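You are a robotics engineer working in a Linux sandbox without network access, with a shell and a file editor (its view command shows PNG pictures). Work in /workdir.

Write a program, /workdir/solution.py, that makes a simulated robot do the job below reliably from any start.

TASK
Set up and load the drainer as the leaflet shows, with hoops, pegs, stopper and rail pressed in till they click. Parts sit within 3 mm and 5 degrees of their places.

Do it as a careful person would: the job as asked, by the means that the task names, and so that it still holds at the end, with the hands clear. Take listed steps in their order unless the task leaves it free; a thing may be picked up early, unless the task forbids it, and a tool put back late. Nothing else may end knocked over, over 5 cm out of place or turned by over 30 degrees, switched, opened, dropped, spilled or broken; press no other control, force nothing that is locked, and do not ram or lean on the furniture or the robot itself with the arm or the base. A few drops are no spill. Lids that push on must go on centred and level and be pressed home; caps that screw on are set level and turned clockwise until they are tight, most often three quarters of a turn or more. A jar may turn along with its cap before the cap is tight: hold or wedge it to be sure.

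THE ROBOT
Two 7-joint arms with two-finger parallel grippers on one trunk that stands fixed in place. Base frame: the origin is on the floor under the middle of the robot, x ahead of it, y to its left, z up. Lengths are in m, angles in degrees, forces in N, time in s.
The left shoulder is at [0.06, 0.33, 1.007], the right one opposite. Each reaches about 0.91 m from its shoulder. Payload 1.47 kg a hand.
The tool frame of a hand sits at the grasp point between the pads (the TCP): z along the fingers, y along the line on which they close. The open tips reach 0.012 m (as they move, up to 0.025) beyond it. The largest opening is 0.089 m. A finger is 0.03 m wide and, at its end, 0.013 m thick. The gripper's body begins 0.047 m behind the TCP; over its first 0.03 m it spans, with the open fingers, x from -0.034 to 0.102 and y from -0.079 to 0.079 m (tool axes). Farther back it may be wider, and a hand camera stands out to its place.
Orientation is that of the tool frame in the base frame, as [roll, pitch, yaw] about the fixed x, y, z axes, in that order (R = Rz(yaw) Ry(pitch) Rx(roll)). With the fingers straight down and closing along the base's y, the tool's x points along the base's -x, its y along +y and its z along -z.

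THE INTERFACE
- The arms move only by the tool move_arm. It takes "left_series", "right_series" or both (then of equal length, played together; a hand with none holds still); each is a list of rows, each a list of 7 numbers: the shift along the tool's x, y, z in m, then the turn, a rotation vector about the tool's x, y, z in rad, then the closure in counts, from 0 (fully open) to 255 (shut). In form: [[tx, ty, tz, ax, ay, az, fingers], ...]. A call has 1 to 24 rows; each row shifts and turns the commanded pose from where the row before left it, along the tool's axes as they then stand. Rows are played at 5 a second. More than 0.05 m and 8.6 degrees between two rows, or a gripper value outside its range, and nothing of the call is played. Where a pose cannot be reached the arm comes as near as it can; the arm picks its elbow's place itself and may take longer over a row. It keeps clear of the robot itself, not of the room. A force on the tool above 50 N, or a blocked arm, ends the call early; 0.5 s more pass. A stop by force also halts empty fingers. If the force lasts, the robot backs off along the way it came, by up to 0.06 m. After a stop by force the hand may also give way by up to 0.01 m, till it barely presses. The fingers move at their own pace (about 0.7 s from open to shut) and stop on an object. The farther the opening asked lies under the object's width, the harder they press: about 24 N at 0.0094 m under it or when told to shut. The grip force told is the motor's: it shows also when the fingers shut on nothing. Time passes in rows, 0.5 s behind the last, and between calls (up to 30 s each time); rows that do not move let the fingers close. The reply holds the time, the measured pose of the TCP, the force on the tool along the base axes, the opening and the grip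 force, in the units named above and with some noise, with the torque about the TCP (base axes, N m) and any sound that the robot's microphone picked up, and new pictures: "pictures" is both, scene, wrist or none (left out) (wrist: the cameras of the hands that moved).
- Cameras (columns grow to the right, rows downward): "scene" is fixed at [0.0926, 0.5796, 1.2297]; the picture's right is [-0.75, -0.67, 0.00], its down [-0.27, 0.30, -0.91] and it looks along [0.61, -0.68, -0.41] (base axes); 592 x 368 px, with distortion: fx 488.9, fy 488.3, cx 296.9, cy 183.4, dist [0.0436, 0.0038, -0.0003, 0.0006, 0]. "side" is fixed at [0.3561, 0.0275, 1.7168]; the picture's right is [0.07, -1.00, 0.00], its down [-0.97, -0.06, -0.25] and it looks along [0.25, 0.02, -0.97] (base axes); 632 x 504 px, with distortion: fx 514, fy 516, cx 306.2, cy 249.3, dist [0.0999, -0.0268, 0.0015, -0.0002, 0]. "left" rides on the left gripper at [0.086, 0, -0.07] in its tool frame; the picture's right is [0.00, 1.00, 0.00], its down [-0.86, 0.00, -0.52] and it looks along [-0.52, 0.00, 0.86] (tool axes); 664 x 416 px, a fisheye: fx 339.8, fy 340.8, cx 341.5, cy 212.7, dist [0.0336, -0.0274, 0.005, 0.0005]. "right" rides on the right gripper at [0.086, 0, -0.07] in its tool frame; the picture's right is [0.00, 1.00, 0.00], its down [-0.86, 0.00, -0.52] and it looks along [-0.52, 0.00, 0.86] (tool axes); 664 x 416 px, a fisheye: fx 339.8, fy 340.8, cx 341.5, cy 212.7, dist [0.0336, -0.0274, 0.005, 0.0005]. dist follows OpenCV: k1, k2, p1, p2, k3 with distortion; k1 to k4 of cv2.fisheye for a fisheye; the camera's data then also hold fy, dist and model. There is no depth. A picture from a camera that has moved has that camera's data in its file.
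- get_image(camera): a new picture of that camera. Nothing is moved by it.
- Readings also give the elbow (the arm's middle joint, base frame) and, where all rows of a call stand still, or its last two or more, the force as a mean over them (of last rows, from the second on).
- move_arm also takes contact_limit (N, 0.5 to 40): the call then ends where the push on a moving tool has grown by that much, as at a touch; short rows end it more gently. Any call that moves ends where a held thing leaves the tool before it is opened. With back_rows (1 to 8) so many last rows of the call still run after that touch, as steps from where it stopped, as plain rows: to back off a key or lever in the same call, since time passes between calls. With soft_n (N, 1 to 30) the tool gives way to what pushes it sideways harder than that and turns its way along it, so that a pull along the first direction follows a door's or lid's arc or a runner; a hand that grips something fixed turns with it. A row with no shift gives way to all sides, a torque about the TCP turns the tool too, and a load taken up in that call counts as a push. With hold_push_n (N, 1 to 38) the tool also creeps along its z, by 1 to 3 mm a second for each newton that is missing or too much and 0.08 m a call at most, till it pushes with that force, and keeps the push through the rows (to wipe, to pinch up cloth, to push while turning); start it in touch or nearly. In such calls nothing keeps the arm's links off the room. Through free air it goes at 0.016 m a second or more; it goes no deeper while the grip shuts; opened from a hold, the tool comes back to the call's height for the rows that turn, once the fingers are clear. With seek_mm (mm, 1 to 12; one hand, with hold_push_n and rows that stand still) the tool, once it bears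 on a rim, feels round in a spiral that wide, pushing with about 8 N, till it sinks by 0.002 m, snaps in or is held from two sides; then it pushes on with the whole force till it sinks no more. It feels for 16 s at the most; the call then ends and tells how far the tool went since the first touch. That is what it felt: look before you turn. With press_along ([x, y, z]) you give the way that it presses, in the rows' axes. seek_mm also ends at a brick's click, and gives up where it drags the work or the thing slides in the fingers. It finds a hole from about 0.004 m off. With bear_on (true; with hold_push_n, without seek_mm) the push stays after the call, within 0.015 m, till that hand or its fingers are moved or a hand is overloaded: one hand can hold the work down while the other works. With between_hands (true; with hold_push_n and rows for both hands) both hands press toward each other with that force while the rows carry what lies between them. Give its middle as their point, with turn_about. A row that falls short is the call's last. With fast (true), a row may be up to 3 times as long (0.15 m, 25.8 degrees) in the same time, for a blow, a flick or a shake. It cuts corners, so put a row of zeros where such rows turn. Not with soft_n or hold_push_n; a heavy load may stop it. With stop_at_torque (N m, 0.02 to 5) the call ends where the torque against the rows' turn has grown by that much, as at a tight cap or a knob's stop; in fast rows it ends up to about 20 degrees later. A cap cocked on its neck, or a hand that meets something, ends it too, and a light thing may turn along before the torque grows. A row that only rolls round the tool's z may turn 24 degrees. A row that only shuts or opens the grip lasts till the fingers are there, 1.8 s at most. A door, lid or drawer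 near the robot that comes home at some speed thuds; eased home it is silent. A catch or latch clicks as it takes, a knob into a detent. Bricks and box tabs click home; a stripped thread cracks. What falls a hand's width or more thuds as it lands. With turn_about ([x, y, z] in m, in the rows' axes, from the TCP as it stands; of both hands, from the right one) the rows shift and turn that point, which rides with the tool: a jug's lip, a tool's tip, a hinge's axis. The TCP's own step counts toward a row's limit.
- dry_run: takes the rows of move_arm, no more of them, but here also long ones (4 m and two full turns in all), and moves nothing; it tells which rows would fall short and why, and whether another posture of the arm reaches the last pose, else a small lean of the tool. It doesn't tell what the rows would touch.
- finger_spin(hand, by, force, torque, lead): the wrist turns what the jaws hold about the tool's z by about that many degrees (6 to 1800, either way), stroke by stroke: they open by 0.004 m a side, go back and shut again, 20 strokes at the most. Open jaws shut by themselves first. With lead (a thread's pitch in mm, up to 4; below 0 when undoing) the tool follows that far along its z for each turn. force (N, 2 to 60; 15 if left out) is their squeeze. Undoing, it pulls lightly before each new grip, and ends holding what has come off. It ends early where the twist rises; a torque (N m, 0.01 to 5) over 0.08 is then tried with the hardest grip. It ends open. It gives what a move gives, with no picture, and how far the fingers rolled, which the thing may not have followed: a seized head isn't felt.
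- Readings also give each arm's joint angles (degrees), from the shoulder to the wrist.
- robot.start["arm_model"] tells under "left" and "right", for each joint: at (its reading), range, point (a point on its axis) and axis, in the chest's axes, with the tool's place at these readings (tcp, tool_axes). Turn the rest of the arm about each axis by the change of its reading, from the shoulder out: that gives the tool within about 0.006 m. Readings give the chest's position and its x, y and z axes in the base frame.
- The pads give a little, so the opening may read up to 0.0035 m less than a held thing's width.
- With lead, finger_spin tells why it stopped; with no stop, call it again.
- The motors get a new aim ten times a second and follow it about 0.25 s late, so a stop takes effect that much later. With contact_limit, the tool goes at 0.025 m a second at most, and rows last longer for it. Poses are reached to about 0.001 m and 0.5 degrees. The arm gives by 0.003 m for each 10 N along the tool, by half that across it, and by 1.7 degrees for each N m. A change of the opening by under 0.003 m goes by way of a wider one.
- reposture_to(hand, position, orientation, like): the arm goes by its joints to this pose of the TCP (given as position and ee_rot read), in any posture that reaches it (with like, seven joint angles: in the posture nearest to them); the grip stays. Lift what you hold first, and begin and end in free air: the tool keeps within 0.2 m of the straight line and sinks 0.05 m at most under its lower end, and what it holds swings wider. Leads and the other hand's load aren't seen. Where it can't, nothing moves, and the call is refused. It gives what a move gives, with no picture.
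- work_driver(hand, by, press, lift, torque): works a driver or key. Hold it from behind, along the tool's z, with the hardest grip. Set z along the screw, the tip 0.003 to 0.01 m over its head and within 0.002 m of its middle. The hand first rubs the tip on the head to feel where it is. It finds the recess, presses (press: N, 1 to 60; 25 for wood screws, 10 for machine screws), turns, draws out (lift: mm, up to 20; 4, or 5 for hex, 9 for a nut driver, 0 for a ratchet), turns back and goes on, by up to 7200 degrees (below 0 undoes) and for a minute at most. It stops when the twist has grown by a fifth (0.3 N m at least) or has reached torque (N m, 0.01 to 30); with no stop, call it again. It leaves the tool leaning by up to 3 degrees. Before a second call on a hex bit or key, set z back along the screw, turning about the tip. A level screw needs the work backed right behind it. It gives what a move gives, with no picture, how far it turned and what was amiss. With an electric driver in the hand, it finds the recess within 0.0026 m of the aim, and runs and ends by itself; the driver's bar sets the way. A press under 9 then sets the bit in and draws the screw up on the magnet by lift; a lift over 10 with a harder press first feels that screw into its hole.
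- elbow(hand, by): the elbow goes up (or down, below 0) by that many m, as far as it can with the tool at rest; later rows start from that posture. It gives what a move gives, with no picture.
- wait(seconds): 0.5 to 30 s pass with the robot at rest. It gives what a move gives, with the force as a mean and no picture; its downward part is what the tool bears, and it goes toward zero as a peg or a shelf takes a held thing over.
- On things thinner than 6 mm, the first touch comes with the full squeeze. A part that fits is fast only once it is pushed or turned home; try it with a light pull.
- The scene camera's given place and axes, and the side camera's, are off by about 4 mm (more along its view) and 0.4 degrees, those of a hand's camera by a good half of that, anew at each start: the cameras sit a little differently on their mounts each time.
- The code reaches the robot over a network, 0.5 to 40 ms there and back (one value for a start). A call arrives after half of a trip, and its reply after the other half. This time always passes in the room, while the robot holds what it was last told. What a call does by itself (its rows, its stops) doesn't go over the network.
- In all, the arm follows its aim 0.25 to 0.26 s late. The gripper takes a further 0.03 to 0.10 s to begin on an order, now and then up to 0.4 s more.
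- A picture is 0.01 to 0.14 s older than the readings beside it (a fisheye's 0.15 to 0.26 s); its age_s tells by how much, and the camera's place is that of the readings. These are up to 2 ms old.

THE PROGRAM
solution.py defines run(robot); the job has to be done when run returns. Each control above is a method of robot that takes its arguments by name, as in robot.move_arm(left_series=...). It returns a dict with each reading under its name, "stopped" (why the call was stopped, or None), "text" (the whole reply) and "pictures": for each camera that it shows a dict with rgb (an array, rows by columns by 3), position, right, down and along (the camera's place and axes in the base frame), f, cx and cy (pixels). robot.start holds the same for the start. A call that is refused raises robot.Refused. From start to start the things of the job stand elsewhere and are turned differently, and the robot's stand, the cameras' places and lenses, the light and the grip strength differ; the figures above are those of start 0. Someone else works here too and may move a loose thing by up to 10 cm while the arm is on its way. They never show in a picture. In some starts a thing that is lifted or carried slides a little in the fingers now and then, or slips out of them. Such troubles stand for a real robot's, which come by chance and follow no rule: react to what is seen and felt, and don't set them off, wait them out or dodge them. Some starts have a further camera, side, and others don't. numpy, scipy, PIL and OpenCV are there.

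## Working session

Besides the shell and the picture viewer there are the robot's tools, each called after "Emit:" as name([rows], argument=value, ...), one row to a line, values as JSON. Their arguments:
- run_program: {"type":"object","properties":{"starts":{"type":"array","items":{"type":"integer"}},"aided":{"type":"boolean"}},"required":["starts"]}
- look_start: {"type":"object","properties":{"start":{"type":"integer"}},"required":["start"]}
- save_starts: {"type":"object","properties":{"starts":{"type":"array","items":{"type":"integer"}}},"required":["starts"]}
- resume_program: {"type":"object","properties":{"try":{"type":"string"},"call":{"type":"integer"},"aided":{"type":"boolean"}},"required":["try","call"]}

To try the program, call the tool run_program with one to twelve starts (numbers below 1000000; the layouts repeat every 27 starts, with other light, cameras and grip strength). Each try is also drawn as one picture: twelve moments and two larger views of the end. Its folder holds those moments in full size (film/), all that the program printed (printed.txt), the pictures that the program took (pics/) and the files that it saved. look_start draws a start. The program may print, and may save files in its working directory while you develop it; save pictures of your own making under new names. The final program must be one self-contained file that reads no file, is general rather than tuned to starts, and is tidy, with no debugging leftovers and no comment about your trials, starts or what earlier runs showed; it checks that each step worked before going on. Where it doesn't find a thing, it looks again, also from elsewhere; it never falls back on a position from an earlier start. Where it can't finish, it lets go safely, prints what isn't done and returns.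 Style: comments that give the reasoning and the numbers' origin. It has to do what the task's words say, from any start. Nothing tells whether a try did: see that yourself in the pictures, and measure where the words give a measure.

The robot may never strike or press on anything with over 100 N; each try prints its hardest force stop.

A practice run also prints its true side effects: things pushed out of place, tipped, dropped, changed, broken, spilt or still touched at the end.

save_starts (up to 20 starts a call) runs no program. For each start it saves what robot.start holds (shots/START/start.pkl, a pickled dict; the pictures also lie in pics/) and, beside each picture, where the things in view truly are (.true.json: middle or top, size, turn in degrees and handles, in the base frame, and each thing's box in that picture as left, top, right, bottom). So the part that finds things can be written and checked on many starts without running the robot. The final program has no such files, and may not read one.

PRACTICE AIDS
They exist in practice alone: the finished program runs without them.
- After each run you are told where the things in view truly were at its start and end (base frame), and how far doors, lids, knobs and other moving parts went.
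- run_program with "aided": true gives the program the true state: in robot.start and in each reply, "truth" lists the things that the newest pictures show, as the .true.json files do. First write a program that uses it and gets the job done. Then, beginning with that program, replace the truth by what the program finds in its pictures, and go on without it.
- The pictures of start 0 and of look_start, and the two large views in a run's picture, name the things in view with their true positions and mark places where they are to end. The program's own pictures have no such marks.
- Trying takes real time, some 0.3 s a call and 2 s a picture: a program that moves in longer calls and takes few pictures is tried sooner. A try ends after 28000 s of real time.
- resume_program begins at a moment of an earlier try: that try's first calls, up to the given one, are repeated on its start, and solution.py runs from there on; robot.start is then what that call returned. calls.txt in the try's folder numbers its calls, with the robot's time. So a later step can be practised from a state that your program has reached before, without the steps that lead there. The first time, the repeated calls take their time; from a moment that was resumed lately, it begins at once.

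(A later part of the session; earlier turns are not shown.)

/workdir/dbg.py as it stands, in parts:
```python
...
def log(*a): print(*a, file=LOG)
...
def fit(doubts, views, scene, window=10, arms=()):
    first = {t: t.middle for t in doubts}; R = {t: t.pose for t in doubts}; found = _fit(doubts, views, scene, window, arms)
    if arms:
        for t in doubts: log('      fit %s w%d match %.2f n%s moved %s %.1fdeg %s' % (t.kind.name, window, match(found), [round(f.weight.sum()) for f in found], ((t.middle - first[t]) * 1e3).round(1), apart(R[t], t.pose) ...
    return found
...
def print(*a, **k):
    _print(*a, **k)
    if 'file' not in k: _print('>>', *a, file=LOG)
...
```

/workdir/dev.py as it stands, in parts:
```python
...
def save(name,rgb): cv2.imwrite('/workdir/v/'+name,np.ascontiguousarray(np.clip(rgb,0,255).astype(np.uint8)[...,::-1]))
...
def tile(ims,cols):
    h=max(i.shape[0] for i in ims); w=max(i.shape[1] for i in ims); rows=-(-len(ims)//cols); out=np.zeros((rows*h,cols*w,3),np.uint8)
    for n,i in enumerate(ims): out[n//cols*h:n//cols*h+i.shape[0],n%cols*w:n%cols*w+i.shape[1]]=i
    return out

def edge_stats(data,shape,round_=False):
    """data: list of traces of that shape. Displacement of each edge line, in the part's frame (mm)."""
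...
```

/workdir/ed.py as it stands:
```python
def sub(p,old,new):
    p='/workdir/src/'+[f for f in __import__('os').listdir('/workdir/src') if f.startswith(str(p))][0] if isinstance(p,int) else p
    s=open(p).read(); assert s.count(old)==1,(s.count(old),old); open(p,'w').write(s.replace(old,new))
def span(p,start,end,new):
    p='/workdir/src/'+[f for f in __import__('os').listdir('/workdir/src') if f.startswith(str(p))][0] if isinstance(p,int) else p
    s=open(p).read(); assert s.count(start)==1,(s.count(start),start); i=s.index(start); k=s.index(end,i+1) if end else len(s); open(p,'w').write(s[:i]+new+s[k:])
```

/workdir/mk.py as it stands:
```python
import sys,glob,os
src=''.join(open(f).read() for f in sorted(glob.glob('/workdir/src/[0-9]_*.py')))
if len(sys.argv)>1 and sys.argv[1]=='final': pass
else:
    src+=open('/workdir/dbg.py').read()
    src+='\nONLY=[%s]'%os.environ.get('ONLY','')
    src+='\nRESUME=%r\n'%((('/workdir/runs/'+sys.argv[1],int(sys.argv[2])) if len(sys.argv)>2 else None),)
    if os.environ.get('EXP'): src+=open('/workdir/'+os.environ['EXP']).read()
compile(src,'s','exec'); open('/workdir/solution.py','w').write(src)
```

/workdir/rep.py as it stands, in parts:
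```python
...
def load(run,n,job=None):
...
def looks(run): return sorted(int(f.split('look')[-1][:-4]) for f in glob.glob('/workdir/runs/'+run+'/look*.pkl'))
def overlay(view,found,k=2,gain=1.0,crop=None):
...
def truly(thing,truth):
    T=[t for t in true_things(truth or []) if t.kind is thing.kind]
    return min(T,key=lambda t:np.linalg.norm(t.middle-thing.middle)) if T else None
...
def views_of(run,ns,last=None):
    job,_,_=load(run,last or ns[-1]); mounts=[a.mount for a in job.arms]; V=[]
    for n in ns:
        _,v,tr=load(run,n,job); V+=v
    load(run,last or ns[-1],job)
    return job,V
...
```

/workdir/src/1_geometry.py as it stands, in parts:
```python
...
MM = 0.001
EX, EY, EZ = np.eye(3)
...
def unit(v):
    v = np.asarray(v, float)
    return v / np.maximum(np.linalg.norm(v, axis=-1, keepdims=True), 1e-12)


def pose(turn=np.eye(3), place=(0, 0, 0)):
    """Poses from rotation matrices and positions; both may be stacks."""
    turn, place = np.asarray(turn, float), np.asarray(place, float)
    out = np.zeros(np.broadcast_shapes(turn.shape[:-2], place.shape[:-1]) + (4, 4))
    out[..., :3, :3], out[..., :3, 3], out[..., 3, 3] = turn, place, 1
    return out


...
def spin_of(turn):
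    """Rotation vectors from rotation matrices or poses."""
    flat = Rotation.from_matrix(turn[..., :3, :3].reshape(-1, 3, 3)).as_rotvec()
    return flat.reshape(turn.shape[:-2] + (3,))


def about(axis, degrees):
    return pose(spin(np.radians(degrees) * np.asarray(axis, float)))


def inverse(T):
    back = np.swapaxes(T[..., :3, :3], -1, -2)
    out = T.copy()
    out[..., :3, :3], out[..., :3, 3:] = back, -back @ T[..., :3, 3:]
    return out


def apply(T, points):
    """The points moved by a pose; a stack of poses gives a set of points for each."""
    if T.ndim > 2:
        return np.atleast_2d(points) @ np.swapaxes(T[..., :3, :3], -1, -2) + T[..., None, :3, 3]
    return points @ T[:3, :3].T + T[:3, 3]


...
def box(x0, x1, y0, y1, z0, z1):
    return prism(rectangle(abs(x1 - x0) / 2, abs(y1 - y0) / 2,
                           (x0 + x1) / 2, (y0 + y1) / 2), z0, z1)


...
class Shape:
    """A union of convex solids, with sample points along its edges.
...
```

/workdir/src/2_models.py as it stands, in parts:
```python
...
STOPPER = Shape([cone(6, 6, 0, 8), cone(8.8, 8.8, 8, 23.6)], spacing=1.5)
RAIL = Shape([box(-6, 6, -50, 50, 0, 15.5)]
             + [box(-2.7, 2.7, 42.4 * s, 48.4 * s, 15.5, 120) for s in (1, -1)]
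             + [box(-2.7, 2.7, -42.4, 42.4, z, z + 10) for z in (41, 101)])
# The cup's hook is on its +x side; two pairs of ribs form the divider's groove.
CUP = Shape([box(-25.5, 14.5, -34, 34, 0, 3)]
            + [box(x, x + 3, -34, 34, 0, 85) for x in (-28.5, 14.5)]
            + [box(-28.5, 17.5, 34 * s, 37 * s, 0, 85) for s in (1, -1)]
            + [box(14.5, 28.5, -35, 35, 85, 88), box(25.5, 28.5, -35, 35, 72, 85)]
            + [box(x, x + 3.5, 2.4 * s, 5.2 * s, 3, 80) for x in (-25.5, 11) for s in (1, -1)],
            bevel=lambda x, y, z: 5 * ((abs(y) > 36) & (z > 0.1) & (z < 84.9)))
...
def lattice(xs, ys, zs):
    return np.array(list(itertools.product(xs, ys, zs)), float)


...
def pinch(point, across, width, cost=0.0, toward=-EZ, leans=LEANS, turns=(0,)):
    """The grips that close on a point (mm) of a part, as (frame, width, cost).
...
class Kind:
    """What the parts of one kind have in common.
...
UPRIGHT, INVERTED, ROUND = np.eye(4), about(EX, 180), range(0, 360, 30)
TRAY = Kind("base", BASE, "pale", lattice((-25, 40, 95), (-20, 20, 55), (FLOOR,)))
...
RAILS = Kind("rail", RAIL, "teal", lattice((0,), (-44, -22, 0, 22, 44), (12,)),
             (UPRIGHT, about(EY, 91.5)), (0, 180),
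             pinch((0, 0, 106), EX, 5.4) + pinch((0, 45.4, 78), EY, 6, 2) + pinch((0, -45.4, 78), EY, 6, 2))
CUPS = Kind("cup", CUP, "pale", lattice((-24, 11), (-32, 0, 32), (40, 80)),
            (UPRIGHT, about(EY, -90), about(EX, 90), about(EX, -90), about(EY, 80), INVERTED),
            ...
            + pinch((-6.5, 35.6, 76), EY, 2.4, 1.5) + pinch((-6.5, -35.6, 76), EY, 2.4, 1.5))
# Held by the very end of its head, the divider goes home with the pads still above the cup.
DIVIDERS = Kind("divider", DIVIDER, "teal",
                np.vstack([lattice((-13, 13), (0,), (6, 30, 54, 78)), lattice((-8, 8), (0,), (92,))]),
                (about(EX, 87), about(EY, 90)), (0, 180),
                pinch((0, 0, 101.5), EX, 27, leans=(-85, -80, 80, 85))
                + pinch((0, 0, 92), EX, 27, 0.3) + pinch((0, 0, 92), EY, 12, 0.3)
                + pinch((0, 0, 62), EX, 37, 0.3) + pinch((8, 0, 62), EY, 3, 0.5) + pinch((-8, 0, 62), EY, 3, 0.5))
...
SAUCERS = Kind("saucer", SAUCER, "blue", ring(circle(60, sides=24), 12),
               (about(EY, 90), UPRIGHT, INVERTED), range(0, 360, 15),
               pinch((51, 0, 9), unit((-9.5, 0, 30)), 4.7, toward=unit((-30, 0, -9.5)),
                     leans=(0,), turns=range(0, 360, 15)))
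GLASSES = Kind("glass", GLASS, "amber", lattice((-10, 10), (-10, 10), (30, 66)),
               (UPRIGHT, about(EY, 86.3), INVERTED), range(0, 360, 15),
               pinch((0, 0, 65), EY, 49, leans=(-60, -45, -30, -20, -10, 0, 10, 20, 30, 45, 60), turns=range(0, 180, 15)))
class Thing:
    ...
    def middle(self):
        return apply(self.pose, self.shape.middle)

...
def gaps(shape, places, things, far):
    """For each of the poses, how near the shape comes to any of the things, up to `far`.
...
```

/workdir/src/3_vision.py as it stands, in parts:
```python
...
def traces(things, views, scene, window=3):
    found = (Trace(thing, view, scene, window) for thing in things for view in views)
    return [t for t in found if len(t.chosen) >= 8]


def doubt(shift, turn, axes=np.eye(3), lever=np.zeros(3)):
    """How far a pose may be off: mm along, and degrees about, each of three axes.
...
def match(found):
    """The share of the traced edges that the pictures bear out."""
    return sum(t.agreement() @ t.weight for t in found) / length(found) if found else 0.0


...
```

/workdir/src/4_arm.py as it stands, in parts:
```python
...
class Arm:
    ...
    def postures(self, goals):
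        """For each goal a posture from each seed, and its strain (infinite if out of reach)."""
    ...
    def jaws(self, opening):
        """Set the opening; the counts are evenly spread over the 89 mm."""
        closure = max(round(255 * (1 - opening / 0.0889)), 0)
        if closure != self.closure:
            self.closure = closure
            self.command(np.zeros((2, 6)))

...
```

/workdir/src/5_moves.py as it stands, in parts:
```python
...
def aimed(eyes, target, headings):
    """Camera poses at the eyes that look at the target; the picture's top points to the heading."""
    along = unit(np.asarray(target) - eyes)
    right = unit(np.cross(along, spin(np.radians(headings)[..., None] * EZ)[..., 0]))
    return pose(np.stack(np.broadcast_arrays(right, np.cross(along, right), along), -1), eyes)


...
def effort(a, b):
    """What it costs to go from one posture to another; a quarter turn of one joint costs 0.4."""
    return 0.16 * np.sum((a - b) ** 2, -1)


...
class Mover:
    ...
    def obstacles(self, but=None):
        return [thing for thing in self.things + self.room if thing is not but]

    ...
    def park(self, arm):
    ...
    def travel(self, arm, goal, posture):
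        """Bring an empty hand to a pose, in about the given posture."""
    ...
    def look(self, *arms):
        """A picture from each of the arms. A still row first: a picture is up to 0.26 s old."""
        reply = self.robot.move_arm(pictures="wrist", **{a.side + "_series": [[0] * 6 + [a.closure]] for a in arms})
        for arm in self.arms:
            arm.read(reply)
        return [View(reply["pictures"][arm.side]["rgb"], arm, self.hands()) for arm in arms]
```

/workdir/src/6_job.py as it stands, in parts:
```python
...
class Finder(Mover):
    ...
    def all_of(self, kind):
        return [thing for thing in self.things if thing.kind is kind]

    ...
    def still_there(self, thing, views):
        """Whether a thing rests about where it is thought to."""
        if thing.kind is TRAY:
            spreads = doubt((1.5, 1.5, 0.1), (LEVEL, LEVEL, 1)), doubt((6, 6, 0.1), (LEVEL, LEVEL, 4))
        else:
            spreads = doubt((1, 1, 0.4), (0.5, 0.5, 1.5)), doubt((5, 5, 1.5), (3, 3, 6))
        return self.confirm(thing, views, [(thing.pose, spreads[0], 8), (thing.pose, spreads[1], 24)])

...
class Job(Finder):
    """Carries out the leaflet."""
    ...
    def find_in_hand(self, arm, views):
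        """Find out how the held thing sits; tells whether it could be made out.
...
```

View /workdir/v/a.png

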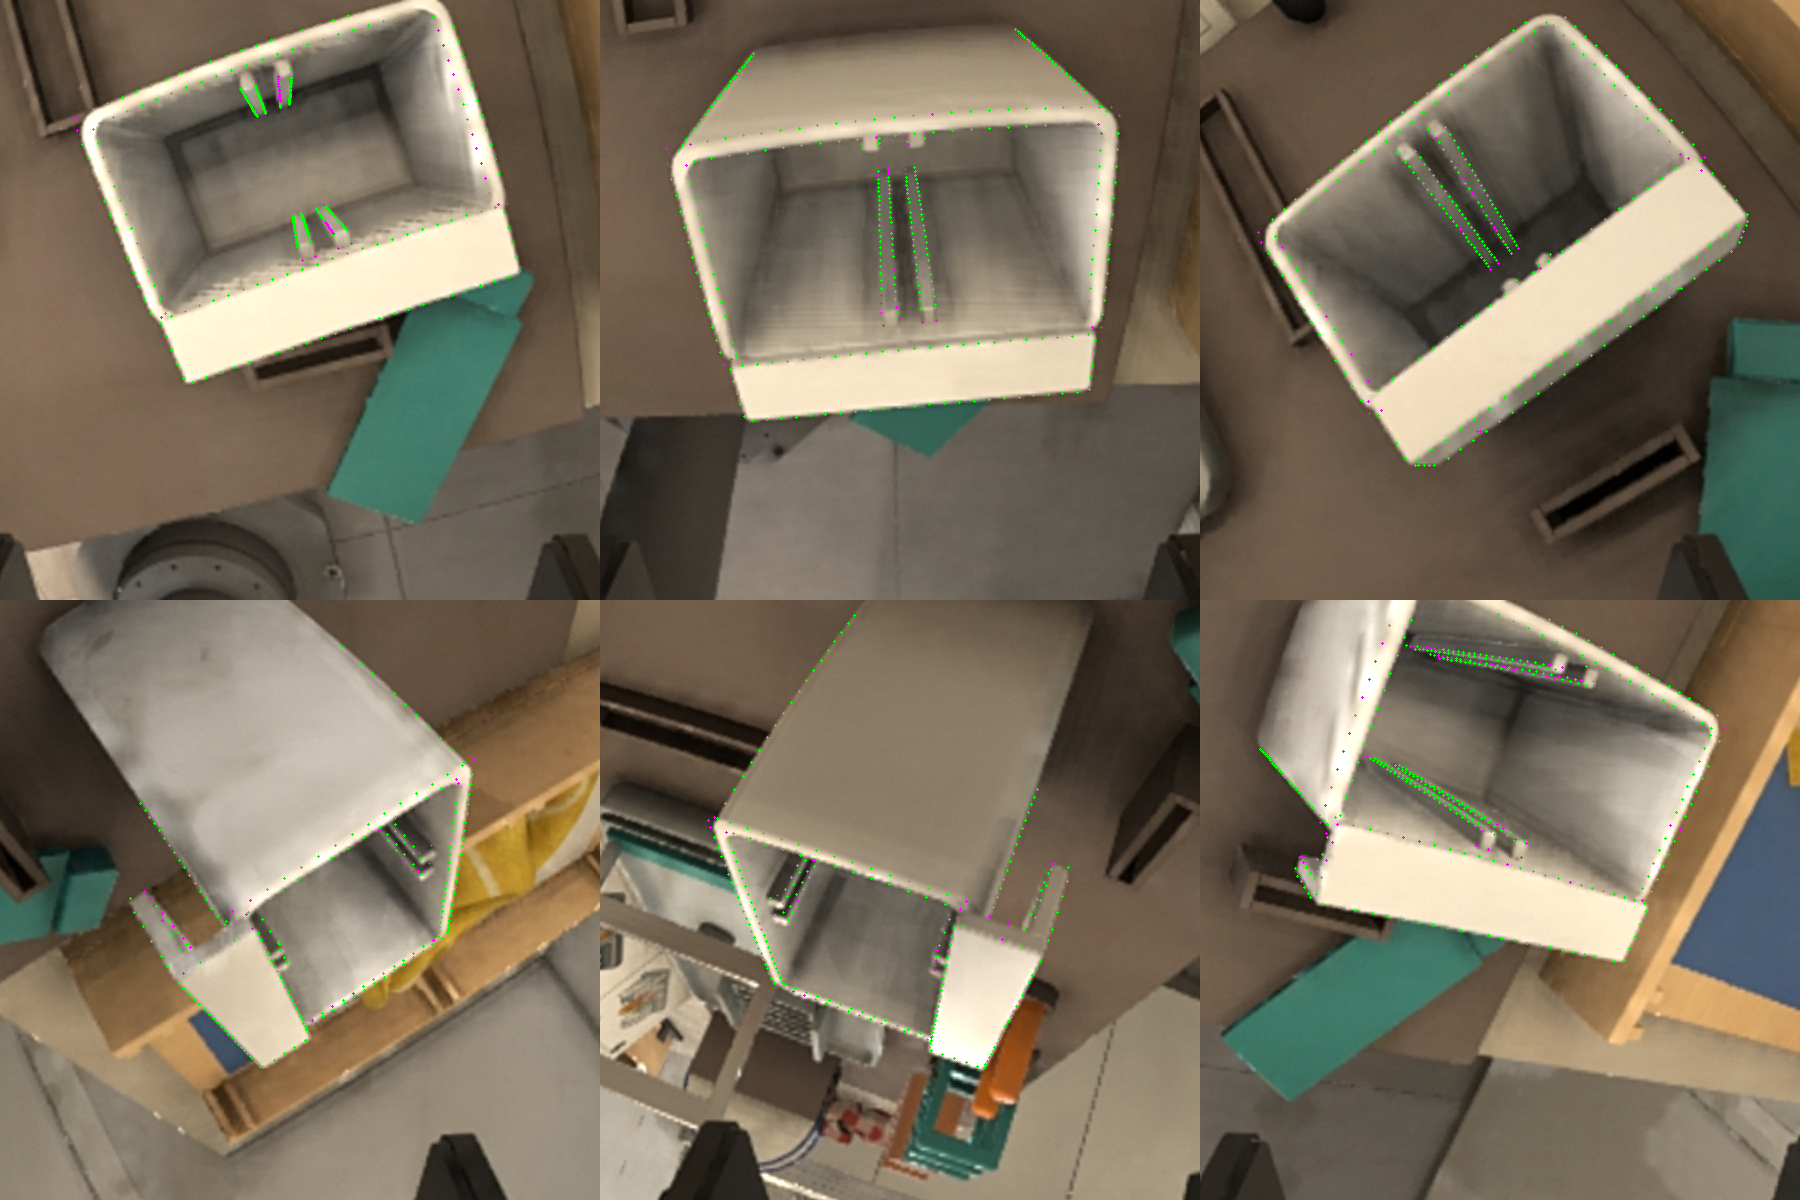

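```bash
cd /workdir && cat > x2.py <<'E'
def work(job):
    def shots(arm,C,L):
      arm.jaws(1)
      for eye,tg in L:
        eye,tg=C+np.array(eye)*MM,C+np.array(tg)*MM
        cams=np.concatenate([aimed(eye[None],tg,np.arange(0,360,15))@about(EX,a) for a in (0,-12,-22)])
        tools=cams@inverse(arm.mount); P,S=arm.postures(tools); cost=S+effort(P,arm.joints)
        ok=gaps(arm.shape,tools,job.obstacles(),0.025)>=0.0225
        cost[~ok]=np.inf
        for i in np.argsort(cost.min(1))[:4]:
            if not np.isfinite(cost[i].min()): log('none'); break
            try: job.travel(arm,tools[i],P[i,np.argmin(cost[i])])
            except Trouble as e: log(e); continue
            job.look(arm); break
    L,R=job.arms; job.park(L)
    shots(R,job.all_of(RAILS)[0].middle,[((0,0,180),(0,0,50)),((-130,0,110),(0,0,30)),((0,120,110),(0,0,20)),((0,-120,130),(0,0,20)),((-90,90,100),(0,0,20))])
    shots(R,job.all_of(DIVIDERS)[0].middle,[((0,0,170),(0,0,0)),((-90,40,130),(0,0,0)),((40,-90,130),(0,0,0))])
    job.park(R)
    s=min(job.all_of(SAUCERS),key=lambda t:t.middle[1])
    shots(L,s.middle,[((0,0,190),(0,0,50)),((-130,0,130),(0,0,20)),((0,-130,110),(0,0,10)),((-60,60,170),(0,0,20)),((-100,-80,100),(0,0,10))])
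    shots(L,job.all_of(GLASSES)[0].middle,[((0,0,170),(0,0,30)),((-130,0,90),(0,0,0)),((-70,-90,120),(0,0,0))])
Job.work=work; Job.finish=lambda job:0
E
EXP=x2.py ONLY=6,7,8,11,12 python3 mk.py 019_start5 44
```

```text
(no output)
```

Emit:
resume_program(try="019_start5", call=44)

```text
start 5: the program ran to its end; ended at 222 s after 39 calls; force stops 0; side effects: none; picture: runs/028_start5/film.png
truly, at the start (base frame, m): drainer base middle [0.701, -0.055, 0.767], turned -90.0 degrees; hooked cutlery cup middle [0.623, -0.302, 0.796], turned -175.0 degrees; cup divider middle [0.544, -0.328, 0.756], turned 55.0 degrees; saucer middle [0.716, 0.141, 0.813], turned -90.0 degrees; saucer middle [0.716, 0.206, 0.813], turned -90.0 degrees; amber tea glass middle [0.571, 0.135, 0.788], turned -90.0 degrees; amber tea glass middle [0.571, 0.225, 0.788], turned -90.0 degrees; saucer hoop middle [0.561, 0.055, 0.791], turned -90.0 degrees; saucer hoop middle [0.561, 0.01, 0.791], turned -90.0 degrees; saucer hoop middle [0.561, -0.035, 0.791], turned -90.0 degrees; orange peg middle [0.561, -0.085, 0.781], turned -90.0 degrees; orange peg middle [0.561, -0.13, 0.781], turned -90.0 degrees; black drain stopper middle [0.773, -0.294, 0.764], turned -155.0 degrees; steel rail middle [0.711, -0.24, 0.812], turned -90.0 degrees; brown parts board middle [0.656, -0.055, 0.778], turned -90.0 degrees; yellow dish cloth middle [0.746, -0.514, 0.762]
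truly, at the end (base frame, m): drainer base middle [0.701, -0.055, 0.767], turned -90.0 degrees; hooked cutlery cup middle [0.623, -0.302, 0.796], turned -175.0 degrees; cup divider middle [0.544, -0.328, 0.756], turned 55.0 degrees; saucer middle [0.716, 0.141, 0.813], turned -90.0 degrees; saucer middle [0.716, 0.206, 0.813], turned -90.0 degrees; amber tea glass middle [0.571, 0.135, 0.788], turned -90.0 degrees; amber tea glass middle [0.571, 0.225, 0.788], turned -90.0 degrees; saucer hoop middle [0.561, 0.055, 0.791], turned -90.0 degrees; saucer hoop middle [0.561, 0.01, 0.791], turned -90.0 degrees; saucer hoop middle [0.561, -0.035, 0.791], turned -90.0 degrees; orange peg middle [0.561, -0.085, 0.781], turned -90.0 degrees; orange peg middle [0.561, -0.13, 0.781], turned -90.0 degrees; black drain stopper middle [0.773, -0.294, 0.764], turned -155.0 degrees; steel rail middle [0.716, -0.172, 0.82], turned -90.0 degrees; brown parts board middle [0.656, -0.055, 0.778], turned -90.0 degrees; red checked tea towel middle [0.69, 0.438, 0.759]
Not done: rail, cup, divider, glass, glass
```

```bash
cd /workdir && export OMP_NUM_THREADS=1 OPENBLAS_NUM_THREADS=1; grep -v '^  #' runs/028_start5/log.txt; cat > t25.py <<'E'
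from rep import *
run='028_start5'; L=looks(run); print(L)
job,V=views_of(run,L); ims=[]
for kind,W,rd in ((RAILS,V[:5],0),(DIVIDERS,V[5:8],0),(SAUCERS,V[8:13],1),(GLASSES,V[13:],1)):
    th=min(job.all_of(kind),key=lambda t:t.middle[1]) if kind is not GLASSES else job.all_of(kind)[0]
    F=fit({th:doubt(1,0.5)},W,job.things,10); print(kind.name,match(F),th.middle*1e3,[round(match([f]),2) for f in F])
    F=traces([th],W,job.things,5)
    for f in F: f.T=th.pose
    edge_stats(F,kind.shape,rd)
    F=traces([th],W,job.things)
    ims.append([overlay(v,F,2,1.2,(th.middle,150)) for v in W])
save('a.png',tile(ims[0]+ims[1][:1],3)); save('b.png',tile(ims[2][:4]+ims[3][:2],3))
E
python3 t25.py
```

```text
>> Not done: rail, cup, divider, glass, glass
cpu 8
[48, 52, 54, 56, 59, 61, 63, 65, 68, 70, 72, 74, 76, 78, 81, 83]
rail 0.6883080890606522 [ 716.05 -172.02  820.65] [np.float64(0.63), np.float64(0.68), np.float64(0.71), np.float64(0.7), np.float64(0.68)]
    ('x-2.7', 'y-42.4') n 19 seen 0.75 [0.86 0.12] sd [0.9 0.6]
    ('x-2.7', 'y48.4') n 27 seen 0.77 [0.36 0.23] sd [0.6 0.6]
    ('x-2.7', 'z111.0') n 40 seen 0.90 [0.05 0.25] sd [0.6 0.6]
    ('x-2.7', 'z51.0') n 24 seen 0.94 [ 0.31 -0.01] sd [0.7 0.8]
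    ('x-6.0', 'z15.5') n 36 seen 0.92 [-0.01  0.12] sd [0.7 1.3]
    ('x2.7', 'y-42.4') n 19 seen 0.80 [-0.02  0.28] sd [0.9 0.6]
    ('x2.7', 'y-48.4') n 16 seen 0.77 [-0.28 -0.59] sd [1.4 1. ]
    ('x2.7', 'y42.4') n 20 seen 0.70 [-0.4  -0.19] sd [1.2 0.6]
    ('x2.7', 'y48.4') n 27 seen 0.83 [-0.14  0.05] sd [0.5 0.5]
    ('x2.7', 'z101.0') n 18 seen 0.79 [ 0.33 -0.09] sd [5.3 3.3]
    ('x2.7', 'z111.0') n 40 seen 0.68 [-0.11  0.37] sd [0.6 0.5]
    ('x2.7', 'z41.0') n 15 seen 0.91 [ 0.1 -0.4] sd [3.6 4.3]
    ('x2.7', 'z51.0') n 23 seen 0.82 [-0.79 -0.08] sd [0.7 0.8]
    ('x6.0', 'z15.5') n 31 seen 0.95 [-0.1  -0.45] sd [0.7 1.3]
divider 0.712034205252541 [ 544.2  -328.5   755.48] [np.float64(0.81), np.float64(0.53), np.float64(0.78)]
    ('x-18.5', 'y1.5') n 23 seen 0.83 [ 0.02 -0.35] sd [0.5 2.8]
    ('x18.5', 'y1.5') n 18 seen 0.87 [-0.04  0.26] sd [0.9 2.5]
saucer 0.7642292387347501 [716.14 140.1  813.2 ] [np.float64(0.86), np.float64(0.7), np.float64(0.74), np.float64(0.7), np.float64(0.82)]
    ('r60', 'z14.0') n 75 seen 0.90 [ 0.12 -0.05] sd [0.6 0.5]
    ('r60', 'z9.5') n 94 seen 0.87 [-0.04  0.09] sd [0.6 0.6]
    ('side', 0) n 21 seen 0.91 [-0.46 -0.16] sd [2.6 0.7]
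glass 0.7277253876945786 [571.04 135.08 787.96] [np.float64(0.8), np.float64(0.78), np.float64(0.62)]
    ('r24', 'z71.5') n 47 seen 0.78 [-0.19  0.02] sd [0.5 0.7]
```

View /workdir/v/a.png

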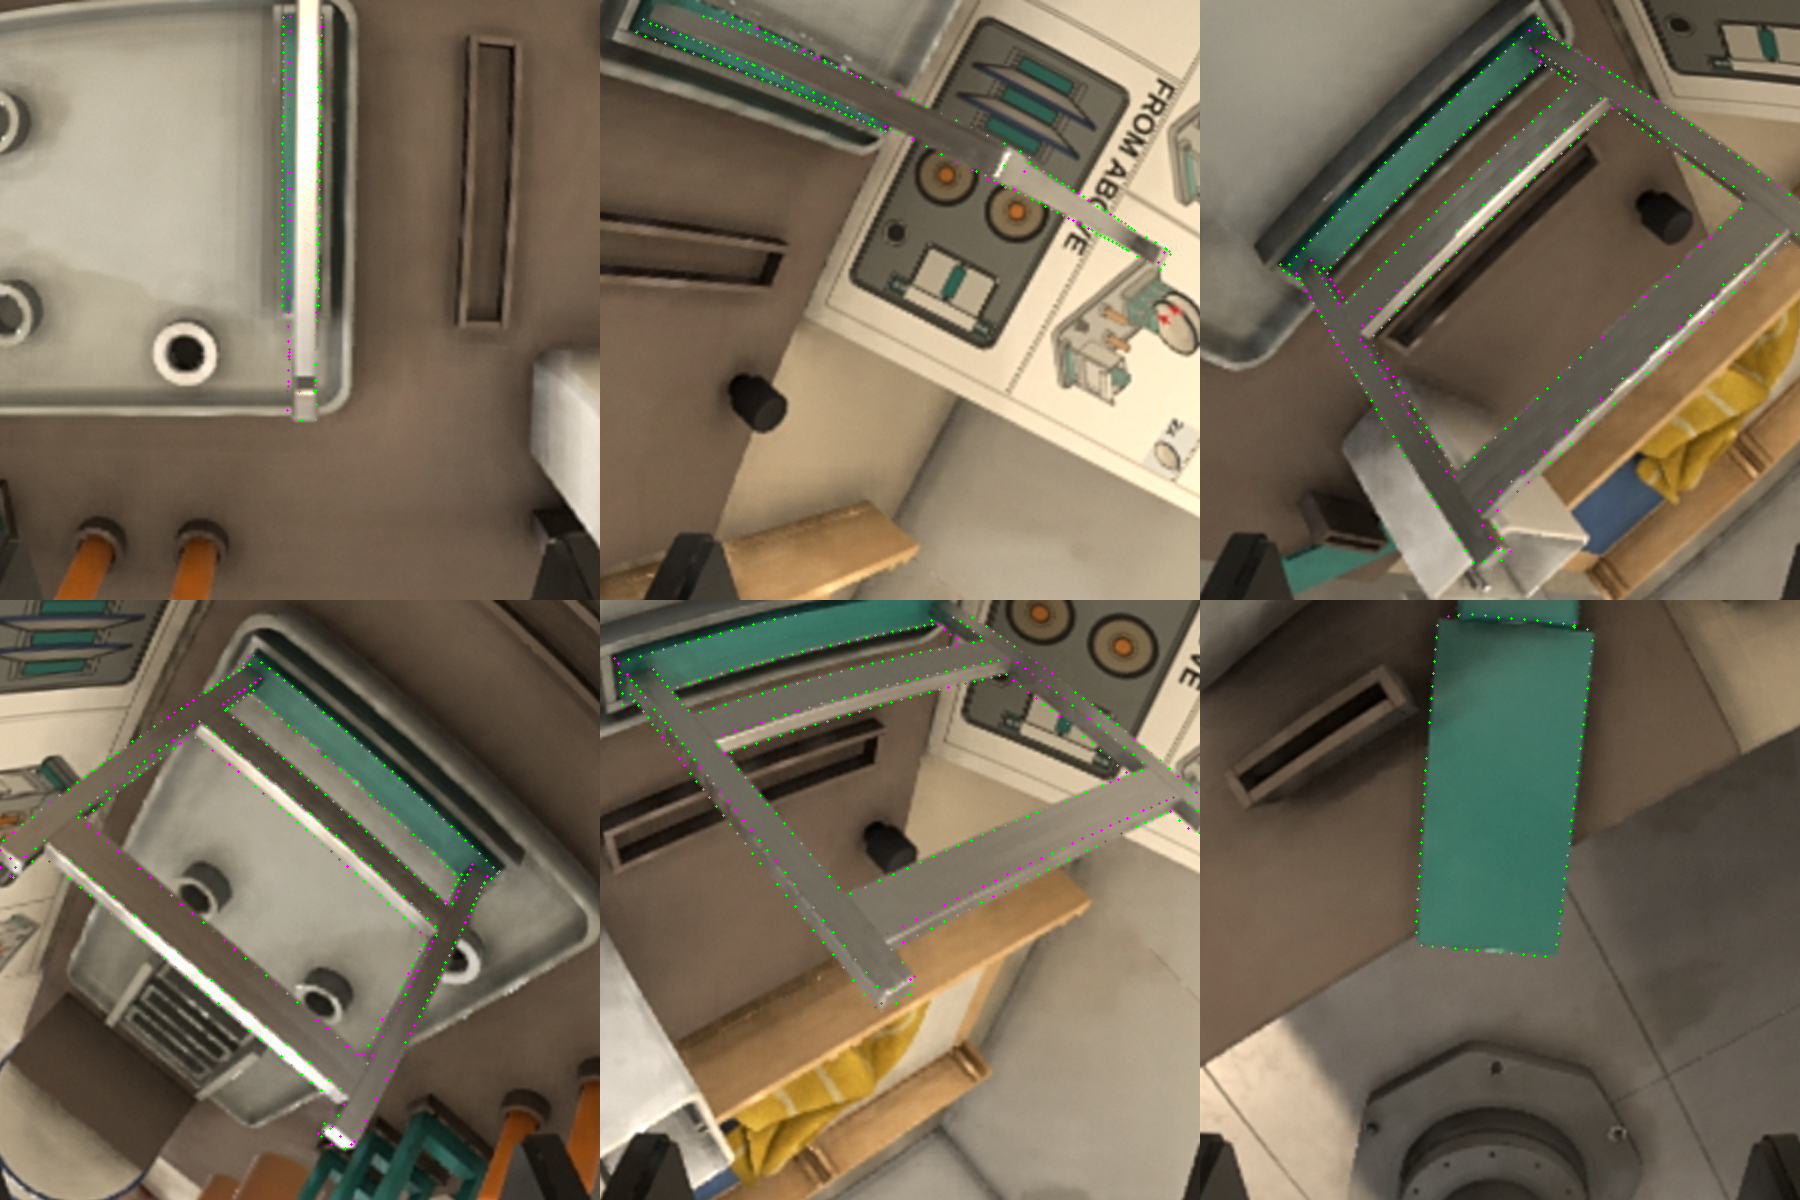

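View /workdir/v/b.png

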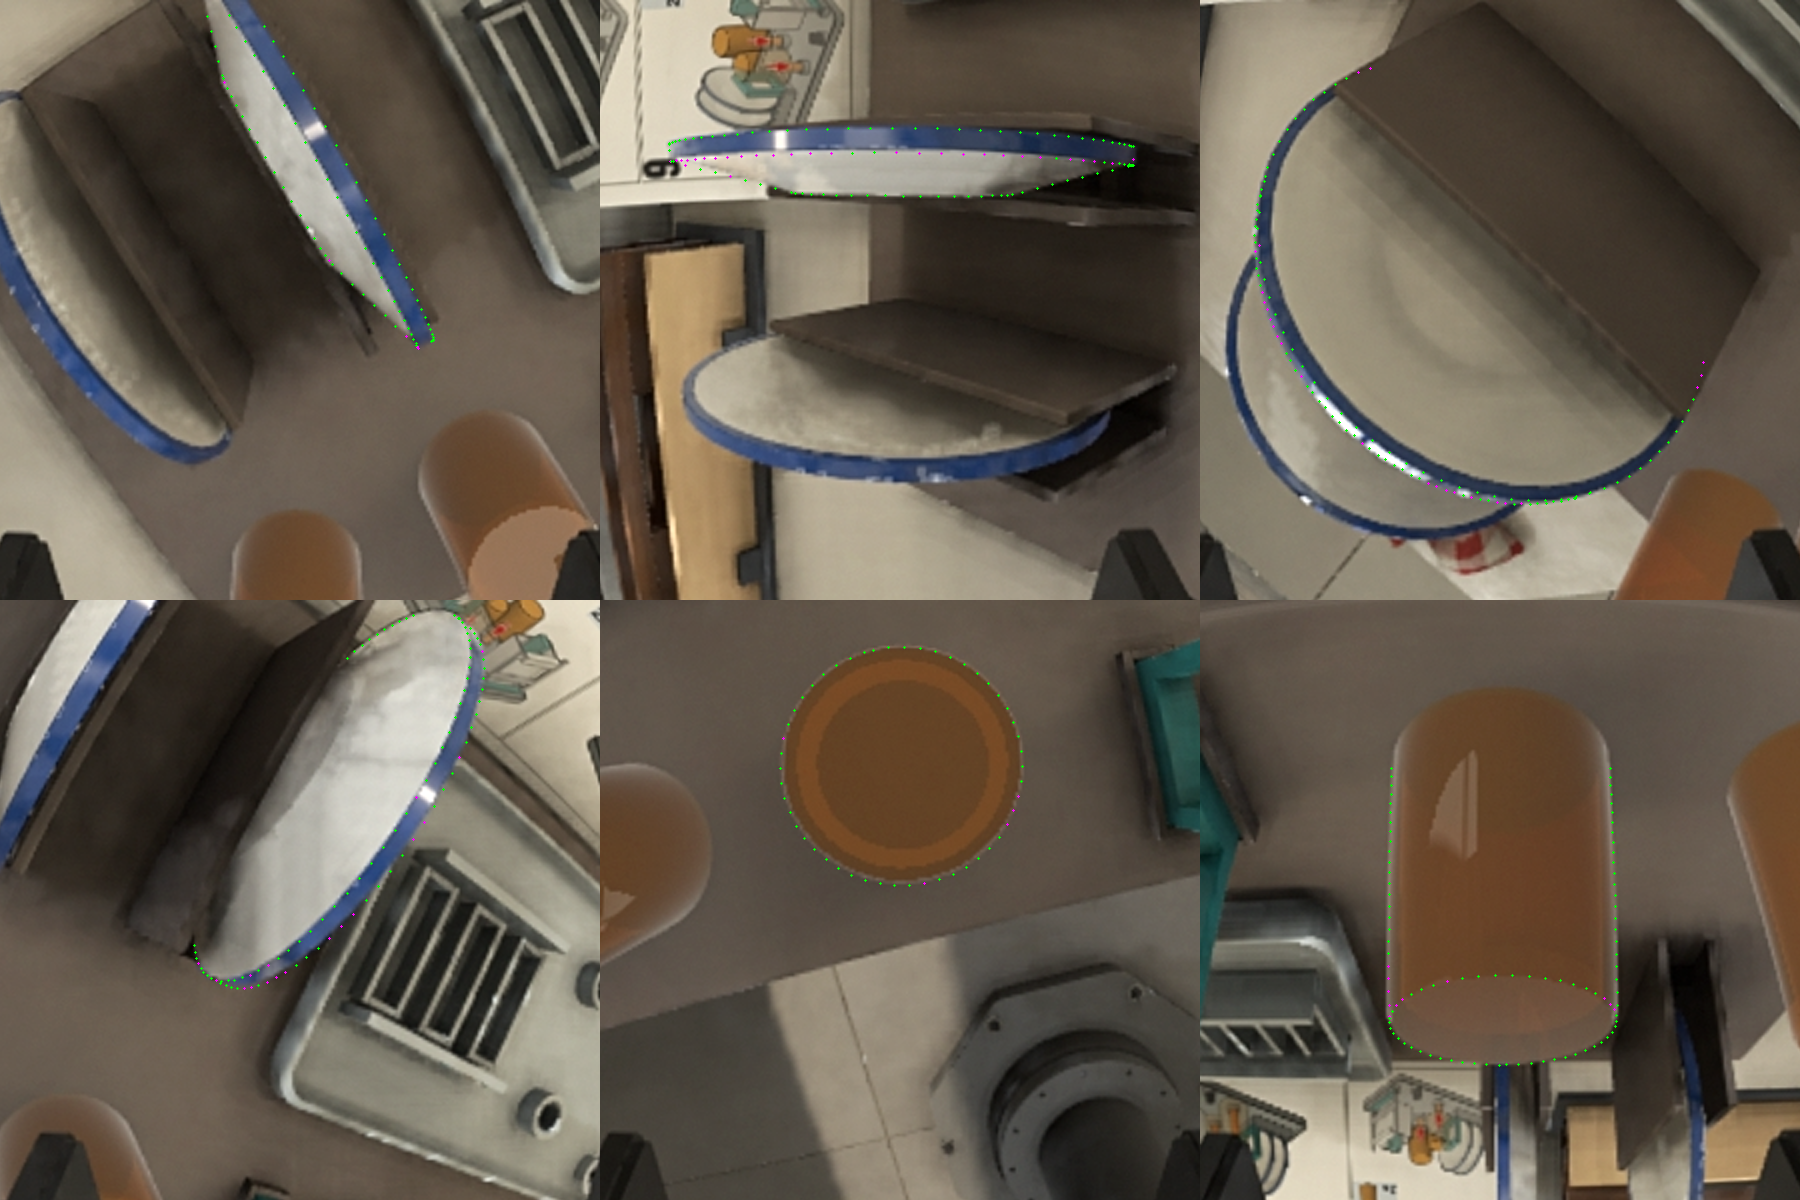

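```bash
cd /workdir && export OMP_NUM_THREADS=1 OPENBLAS_NUM_THREADS=1; python3 - <<'E'
from ed import *
span(2,"RAIL = Shape(","# The cup's hook",'''RAIL = Shape([box(-6, 6, -50, 50, 0, 15.7)]
             + [box(-2.5, 2.5, 42.4 * s, 48.4 * s, 15.7, 120) for s in (1, -1)]
             + [box(-2.5, 2.5, -42.4, 42.4, z, z + 10) for z in (41.7, 102)])
''')
sub(2,"pinch((0, 0, 106), EX, 5.4)","pinch((0, 0, 107), EX, 5)")
span(2,'CUPS = Kind(','# Held by the very end','''CUPS = Kind("cup", CUP, "pale", lattice((-24, 13), (-32, 0, 32), (40, 80)),
            (UPRIGHT, about(EY, -90), about(EX, 90), about(EX, -90), about(EY, 80), INVERTED),
            grips=pinch((0, 0, 79), EX, 57) + pinch((-5.5, 0, 73), EY, 74, 0.6)
            + pinch((-5.5, 35.5, 77), EY, 3, 1.5) + pinch((-5.5, -35.5, 77), EY, 3, 1.5))
''')
E
cat > t26.py <<'E'
from rep import *
from collections import Counter
C=Counter()
for run in ('018_start0','018_start1','018_start3','018_start5'):
    n=looks(run); 
    for k in n[-30::6]:
        d=pickle.load(open('runs/%s/look%03d.pkl'%(run,k),'rb'))
        b=[t for t in d['truth'] if t['name']=='drainer base']
        if not b: continue
        for t in d['truth']:
            if t['name'] in('saucer hoop','orange peg','steel rail','black drain stopper'):
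                r=np.round((np.array(t['centre'])-b[0]['centre'])*1e3).astype(int)
                if abs(r[0])<60 and abs(r[1])<125: C[(t['name'],*map(int,r),t['tilt'],t['yaw'] if 'hoop' in t['name'] or 'rail' in t['name'] else 0)]+=1
for k in sorted(C): print(k,C[k])
for run in sorted(os.listdir('runs')):
  if run[:3] in('018','019'):
    for n in looks(run):
        d=pickle.load(open('runs/%s/look%03d.pkl'%(run,n),'rb')); S=d['state']
        if len(d['views'])==2 and any(a['load'] is not None and S['things'][a['load']][0]=='cup' for a in S['arms']):
            j,V,tr=load(run,n); a=[a for a in j.arms if a.load][0]; th=a.load; T=truly(th,tr); e0=(th.middle-T.c)*1e3; p0=th.pose
            ok=j.find_in_hand(a,V); F=traces([th],V,j.things)
            b=j.all_of(TRAY)[0]; B=truly(b,tr); j.still_there(b,V)
            print(run,n,ok,'w%.0f'%(a.width*1e3),'match %.2f'%match(F),'err before',e0,'after',(th.middle-T.c)*1e3,'turn',np.degrees(spin_of(th.pose@inverse(p0))),'true tilt',T.t['tilt'],'base',(b.middle-B.c)[:2]*1e3)
E
python3 t26.py
```

```text
('black drain stopper', -52, -75, 5, 0, 0) 9
('orange peg', -35, -8, 22, 0, 0) 11
('orange peg', 35, -8, 22, 0, 0) 12
('saucer hoop', 0, 50, 32, 0, -90.0) 15
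('saucer hoop', 0, 80, 32, 0, -90.0) 15
('saucer hoop', 0, 110, 32, 0, -90.0) 17
('steel rail', 14, -120, 82, 2, -90.0) 1
('steel rail', 15, -117, 53, 0, -91.0) 2
('steel rail', 15, -117, 53, 0, -90.0) 2
('steel rail', 15, -110, 54, 7, -90.0) 3
018_start0 297 True w57 match 0.70 err before [-0.86 -0.38 -0.29] after [ 0.15 -1.31 -1.07] turn [ 0.16 -0.06  0.13] true tilt 1 base [ 0.44 -0.56]
018_start5 211 True w57 match 0.68 err before [ 0.25 -0.59  0.39] after [ 0.18 -0.57  0.11] turn [ 1.18 -0.13  0.26] true tilt 2 base [0.26 0.83]
018_start5 215 True w57 match 0.69 err before [ 0.23 -1.76  0.99] after [-0.15 -0.91 -0.19] turn [1.21 0.34 0.02] true tilt 2 base [0.54 1.21]
018_start5 219 True w57 match 0.70 err before [ 0.05 -2.13  0.45] after [-0.15 -1.15 -0.53] turn [ 1.12  0.25 -0.19] true tilt 2 base [0.7  0.93]
018_start5 223 True w57 match 0.70 err before [ 0.4  -1.58  0.37] after [ 0.04 -0.61 -0.8 ] turn [ 1.03  0.32 -0.26] true tilt 2 base [0.61 1.14]
018_start5 227 True w57 match 0.71 err before [-0.14 -1.94  1.03] after [-0.43 -0.86 -0.05] turn [ 1.06  0.31 -0.34] true tilt 2 base [0.65 1.03]
018_start5 231 True w57 match 0.70 err before [ 0.16 -1.67  0.92] after [-0.09 -0.66 -0.06] turn [ 1.06  0.28 -0.34] true tilt 2 base [0.54 0.96]
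018_start5 238 True w57 match 0.72 err before [-1.12 -1.27  1.59] after [-0.74 -0.17  0.53] turn [ 1.17 -0.45 -0.22] true tilt 2 base [0.18 1.46]
018_start5 257 True w57 match 0.66 err before [ 0.07 -0.65  1.32] after [ 0.1  -1.13  0.33] turn [0.22 0.39 0.22] true tilt 0 base [ 0.46 -0.85]
018_start5 261 True w57 match 0.70 err before [ 0.1  -0.93  0.86] after [ 0.11 -0.5  -0.22] turn [0.59 0.01 0.09] true tilt 0 base [ 0.47 -0.39]
018_start5 265 True w57 match 0.71 err before [-0.69 -0.79  6.2 ] after [-0.14 -0.57 -0.45] turn [ 0.17 -0.86 -0.12] true tilt 1 base [ 0.38 -0.4 ]
018_start5 283 True w3 match 0.77 err before [ 0.58 -0.39  0.76] after [ 0.15  0.43 -0.45] turn [ 0.27  0.12 -0.19] true tilt 1 base [-0.33 -0.47]
019_start0 61 True w57 match 0.69 err before [0.37 0.07 0.4 ] after [ 1.12 -0.8  -0.49] turn [0.17 1.2  0.16] true tilt 1 base [ 0.55 -0.1 ]
019_start1 61 True w74 match 0.60 err before [-0.08 -0.6   1.98] after [ 0.01 -0.08  0.52] turn [-0.7  -0.38  0.67] true tilt 1 base [-0.32  0.6 ]
019_start3 58 True w57 match 0.66 err before [-1.05  0.16 -0.68] after [-0.14  0.59 -0.88] turn [ 0.74 -1.56 -0.62] true tilt 2 base [-0.23  0.54]
019_start3 75 True w57 match 0.73 err before [0.24 0.11 1.  ] after [0.02 0.24 0.07] turn [ 0.39 -0.24  0.19] true tilt 0 base [0.03 0.43]
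019_start3 81 True w57 match 0.74 err before [ 0.3  -1.12 -0.05] after [ 0.33 -0.29 -0.64] turn [ 0.55  0.24 -0.74] true tilt 0 base [0.08 0.23]
019_start3 87 True w57 match 0.74 err before [ 0.45 -1.28  0.32] after [ 0.38 -0.41 -0.41] turn [ 0.48  0.24 -1.01] true tilt 0 base [-0.    0.19]
019_start3 109 True w74 match 0.70 err before [ 0.5  -0.78  1.15] after [ 0.29 -0.44 -0.09] turn [ 0.14  0.12 -0.16] true tilt 5 base [ 0.42 -0.25]
019_start3 131 True w74 match 0.72 err before [ 0.28 -1.6   1.22] after [ 0.06 -0.49 -0.38] turn [ 1.25  0.05 -0.48] true tilt 2 base [0.45 0.09]
019_start3 146 True w74 match 0.71 err before [-0.86 -1.41  0.33] after [-0.16 -0.19  0.05] turn [ 1.75 -0.86  0.2 ] true tilt 1 base [-0.    1.76]
019_start5 58 True w57 match 0.70 err before [ 0.37 -0.08  4.3 ] after [-0.15 -0.72 -0.8 ] turn [-0.07  0.2   0.15] true tilt 0 base [-0.17  0.09]
```

```bash
cd /workdir && export OMP_NUM_THREADS=1 OPENBLAS_NUM_THREADS=1; cat > t27.py <<'E'
from rep import *
import sys
rows=[]
for run in sorted(os.listdir('runs')):
  if run[:3] in sys.argv[1:]:
    L=looks(run); j,V,tr=load(run,L[8]); b=j.all_of(TRAY)[0]; B=None
    for n in L:
        d=pickle.load(open('runs/%s/look%03d.pkl'%(run,n),'rb')); B=B or truly(b,d['truth'])
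    print(run,'survey base err',(b.middle-B.c)*1e3,'yaw %.2f'%np.degrees(spin_of(b.pose@inverse(B.pose))[2])); b0=b.pose
    last=None
    for n in L:
        d=pickle.load(open('runs/%s/look%03d.pkl'%(run,n),'rb')); S=d['state']
        ld=[a['load'] for a in S['arms'] if a['load'] is not None]
        if len(d['views'])==2 and ld and S['things'][ld[0]][0] in('hoop','peg','stopper','rail') and last!=ld[0]:
            last=ld[0]
            j,V,tr=load(run,n); a=[a for a in j.arms if a.load][0]; th=a.load; T=truly(th,tr); e0=(th.middle-T.c)*1e3
            ok=j.find_in_hand(a,V); b=j.all_of(TRAY)[0]; b.pose=b0; j.still_there(b,V)
            foot=th.pose[:3,3]; eb=(apply(b.pose@inverse(B.pose),foot)-foot)*1e3; ep=(th.middle-T.c)*1e3
            c=unit(a.pose[:3,1]*(1,1,0)); o=np.cross(c,EZ)
            rows.append([e0@c,ep@c,eb@c,ep@o,eb@o]); print('  ',n,th.kind.name,ok,np.array(rows[-1]))
R=np.array(rows); rms=lambda v:np.sqrt(np.mean(v**2)).round(2)
print('closing: pads',rms(R[:,0]),'fit',rms(R[:,1]),'base',rms(R[:,2]),'rel',rms(R[:,1]-R[:,2]),'| other: fit',rms(R[:,3]),'base',rms(R[:,4]),'rel',rms(R[:,3]-R[:,4]))
E
python3 t27.py 018 019 | grep -v '^  '
```

```text
018_start0 survey base err [ 0.24 -0.09  0.52] yaw -0.08
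018_start1 survey base err [-0.06 -0.16  0.73] yaw -0.07
018_start3 survey base err [0.24 0.12 0.62] yaw 0.01
018_start5 survey base err [ 0.03 -0.15  0.94] yaw -0.05
019_start0 survey base err [ 0.21 -0.1   0.81] yaw -0.04
019_start1 survey base err [-0.08 -0.22  0.83] yaw -0.04
019_start3 survey base err [ 0.11 -0.1   0.28] yaw -0.01
019_start5 survey base err [ 0.14 -0.16  0.67] yaw -0.06
closing: pads 0.36 fit 0.45 base 0.76 rel 0.8 | other: fit 0.7 base 0.43 rel 0.58
```

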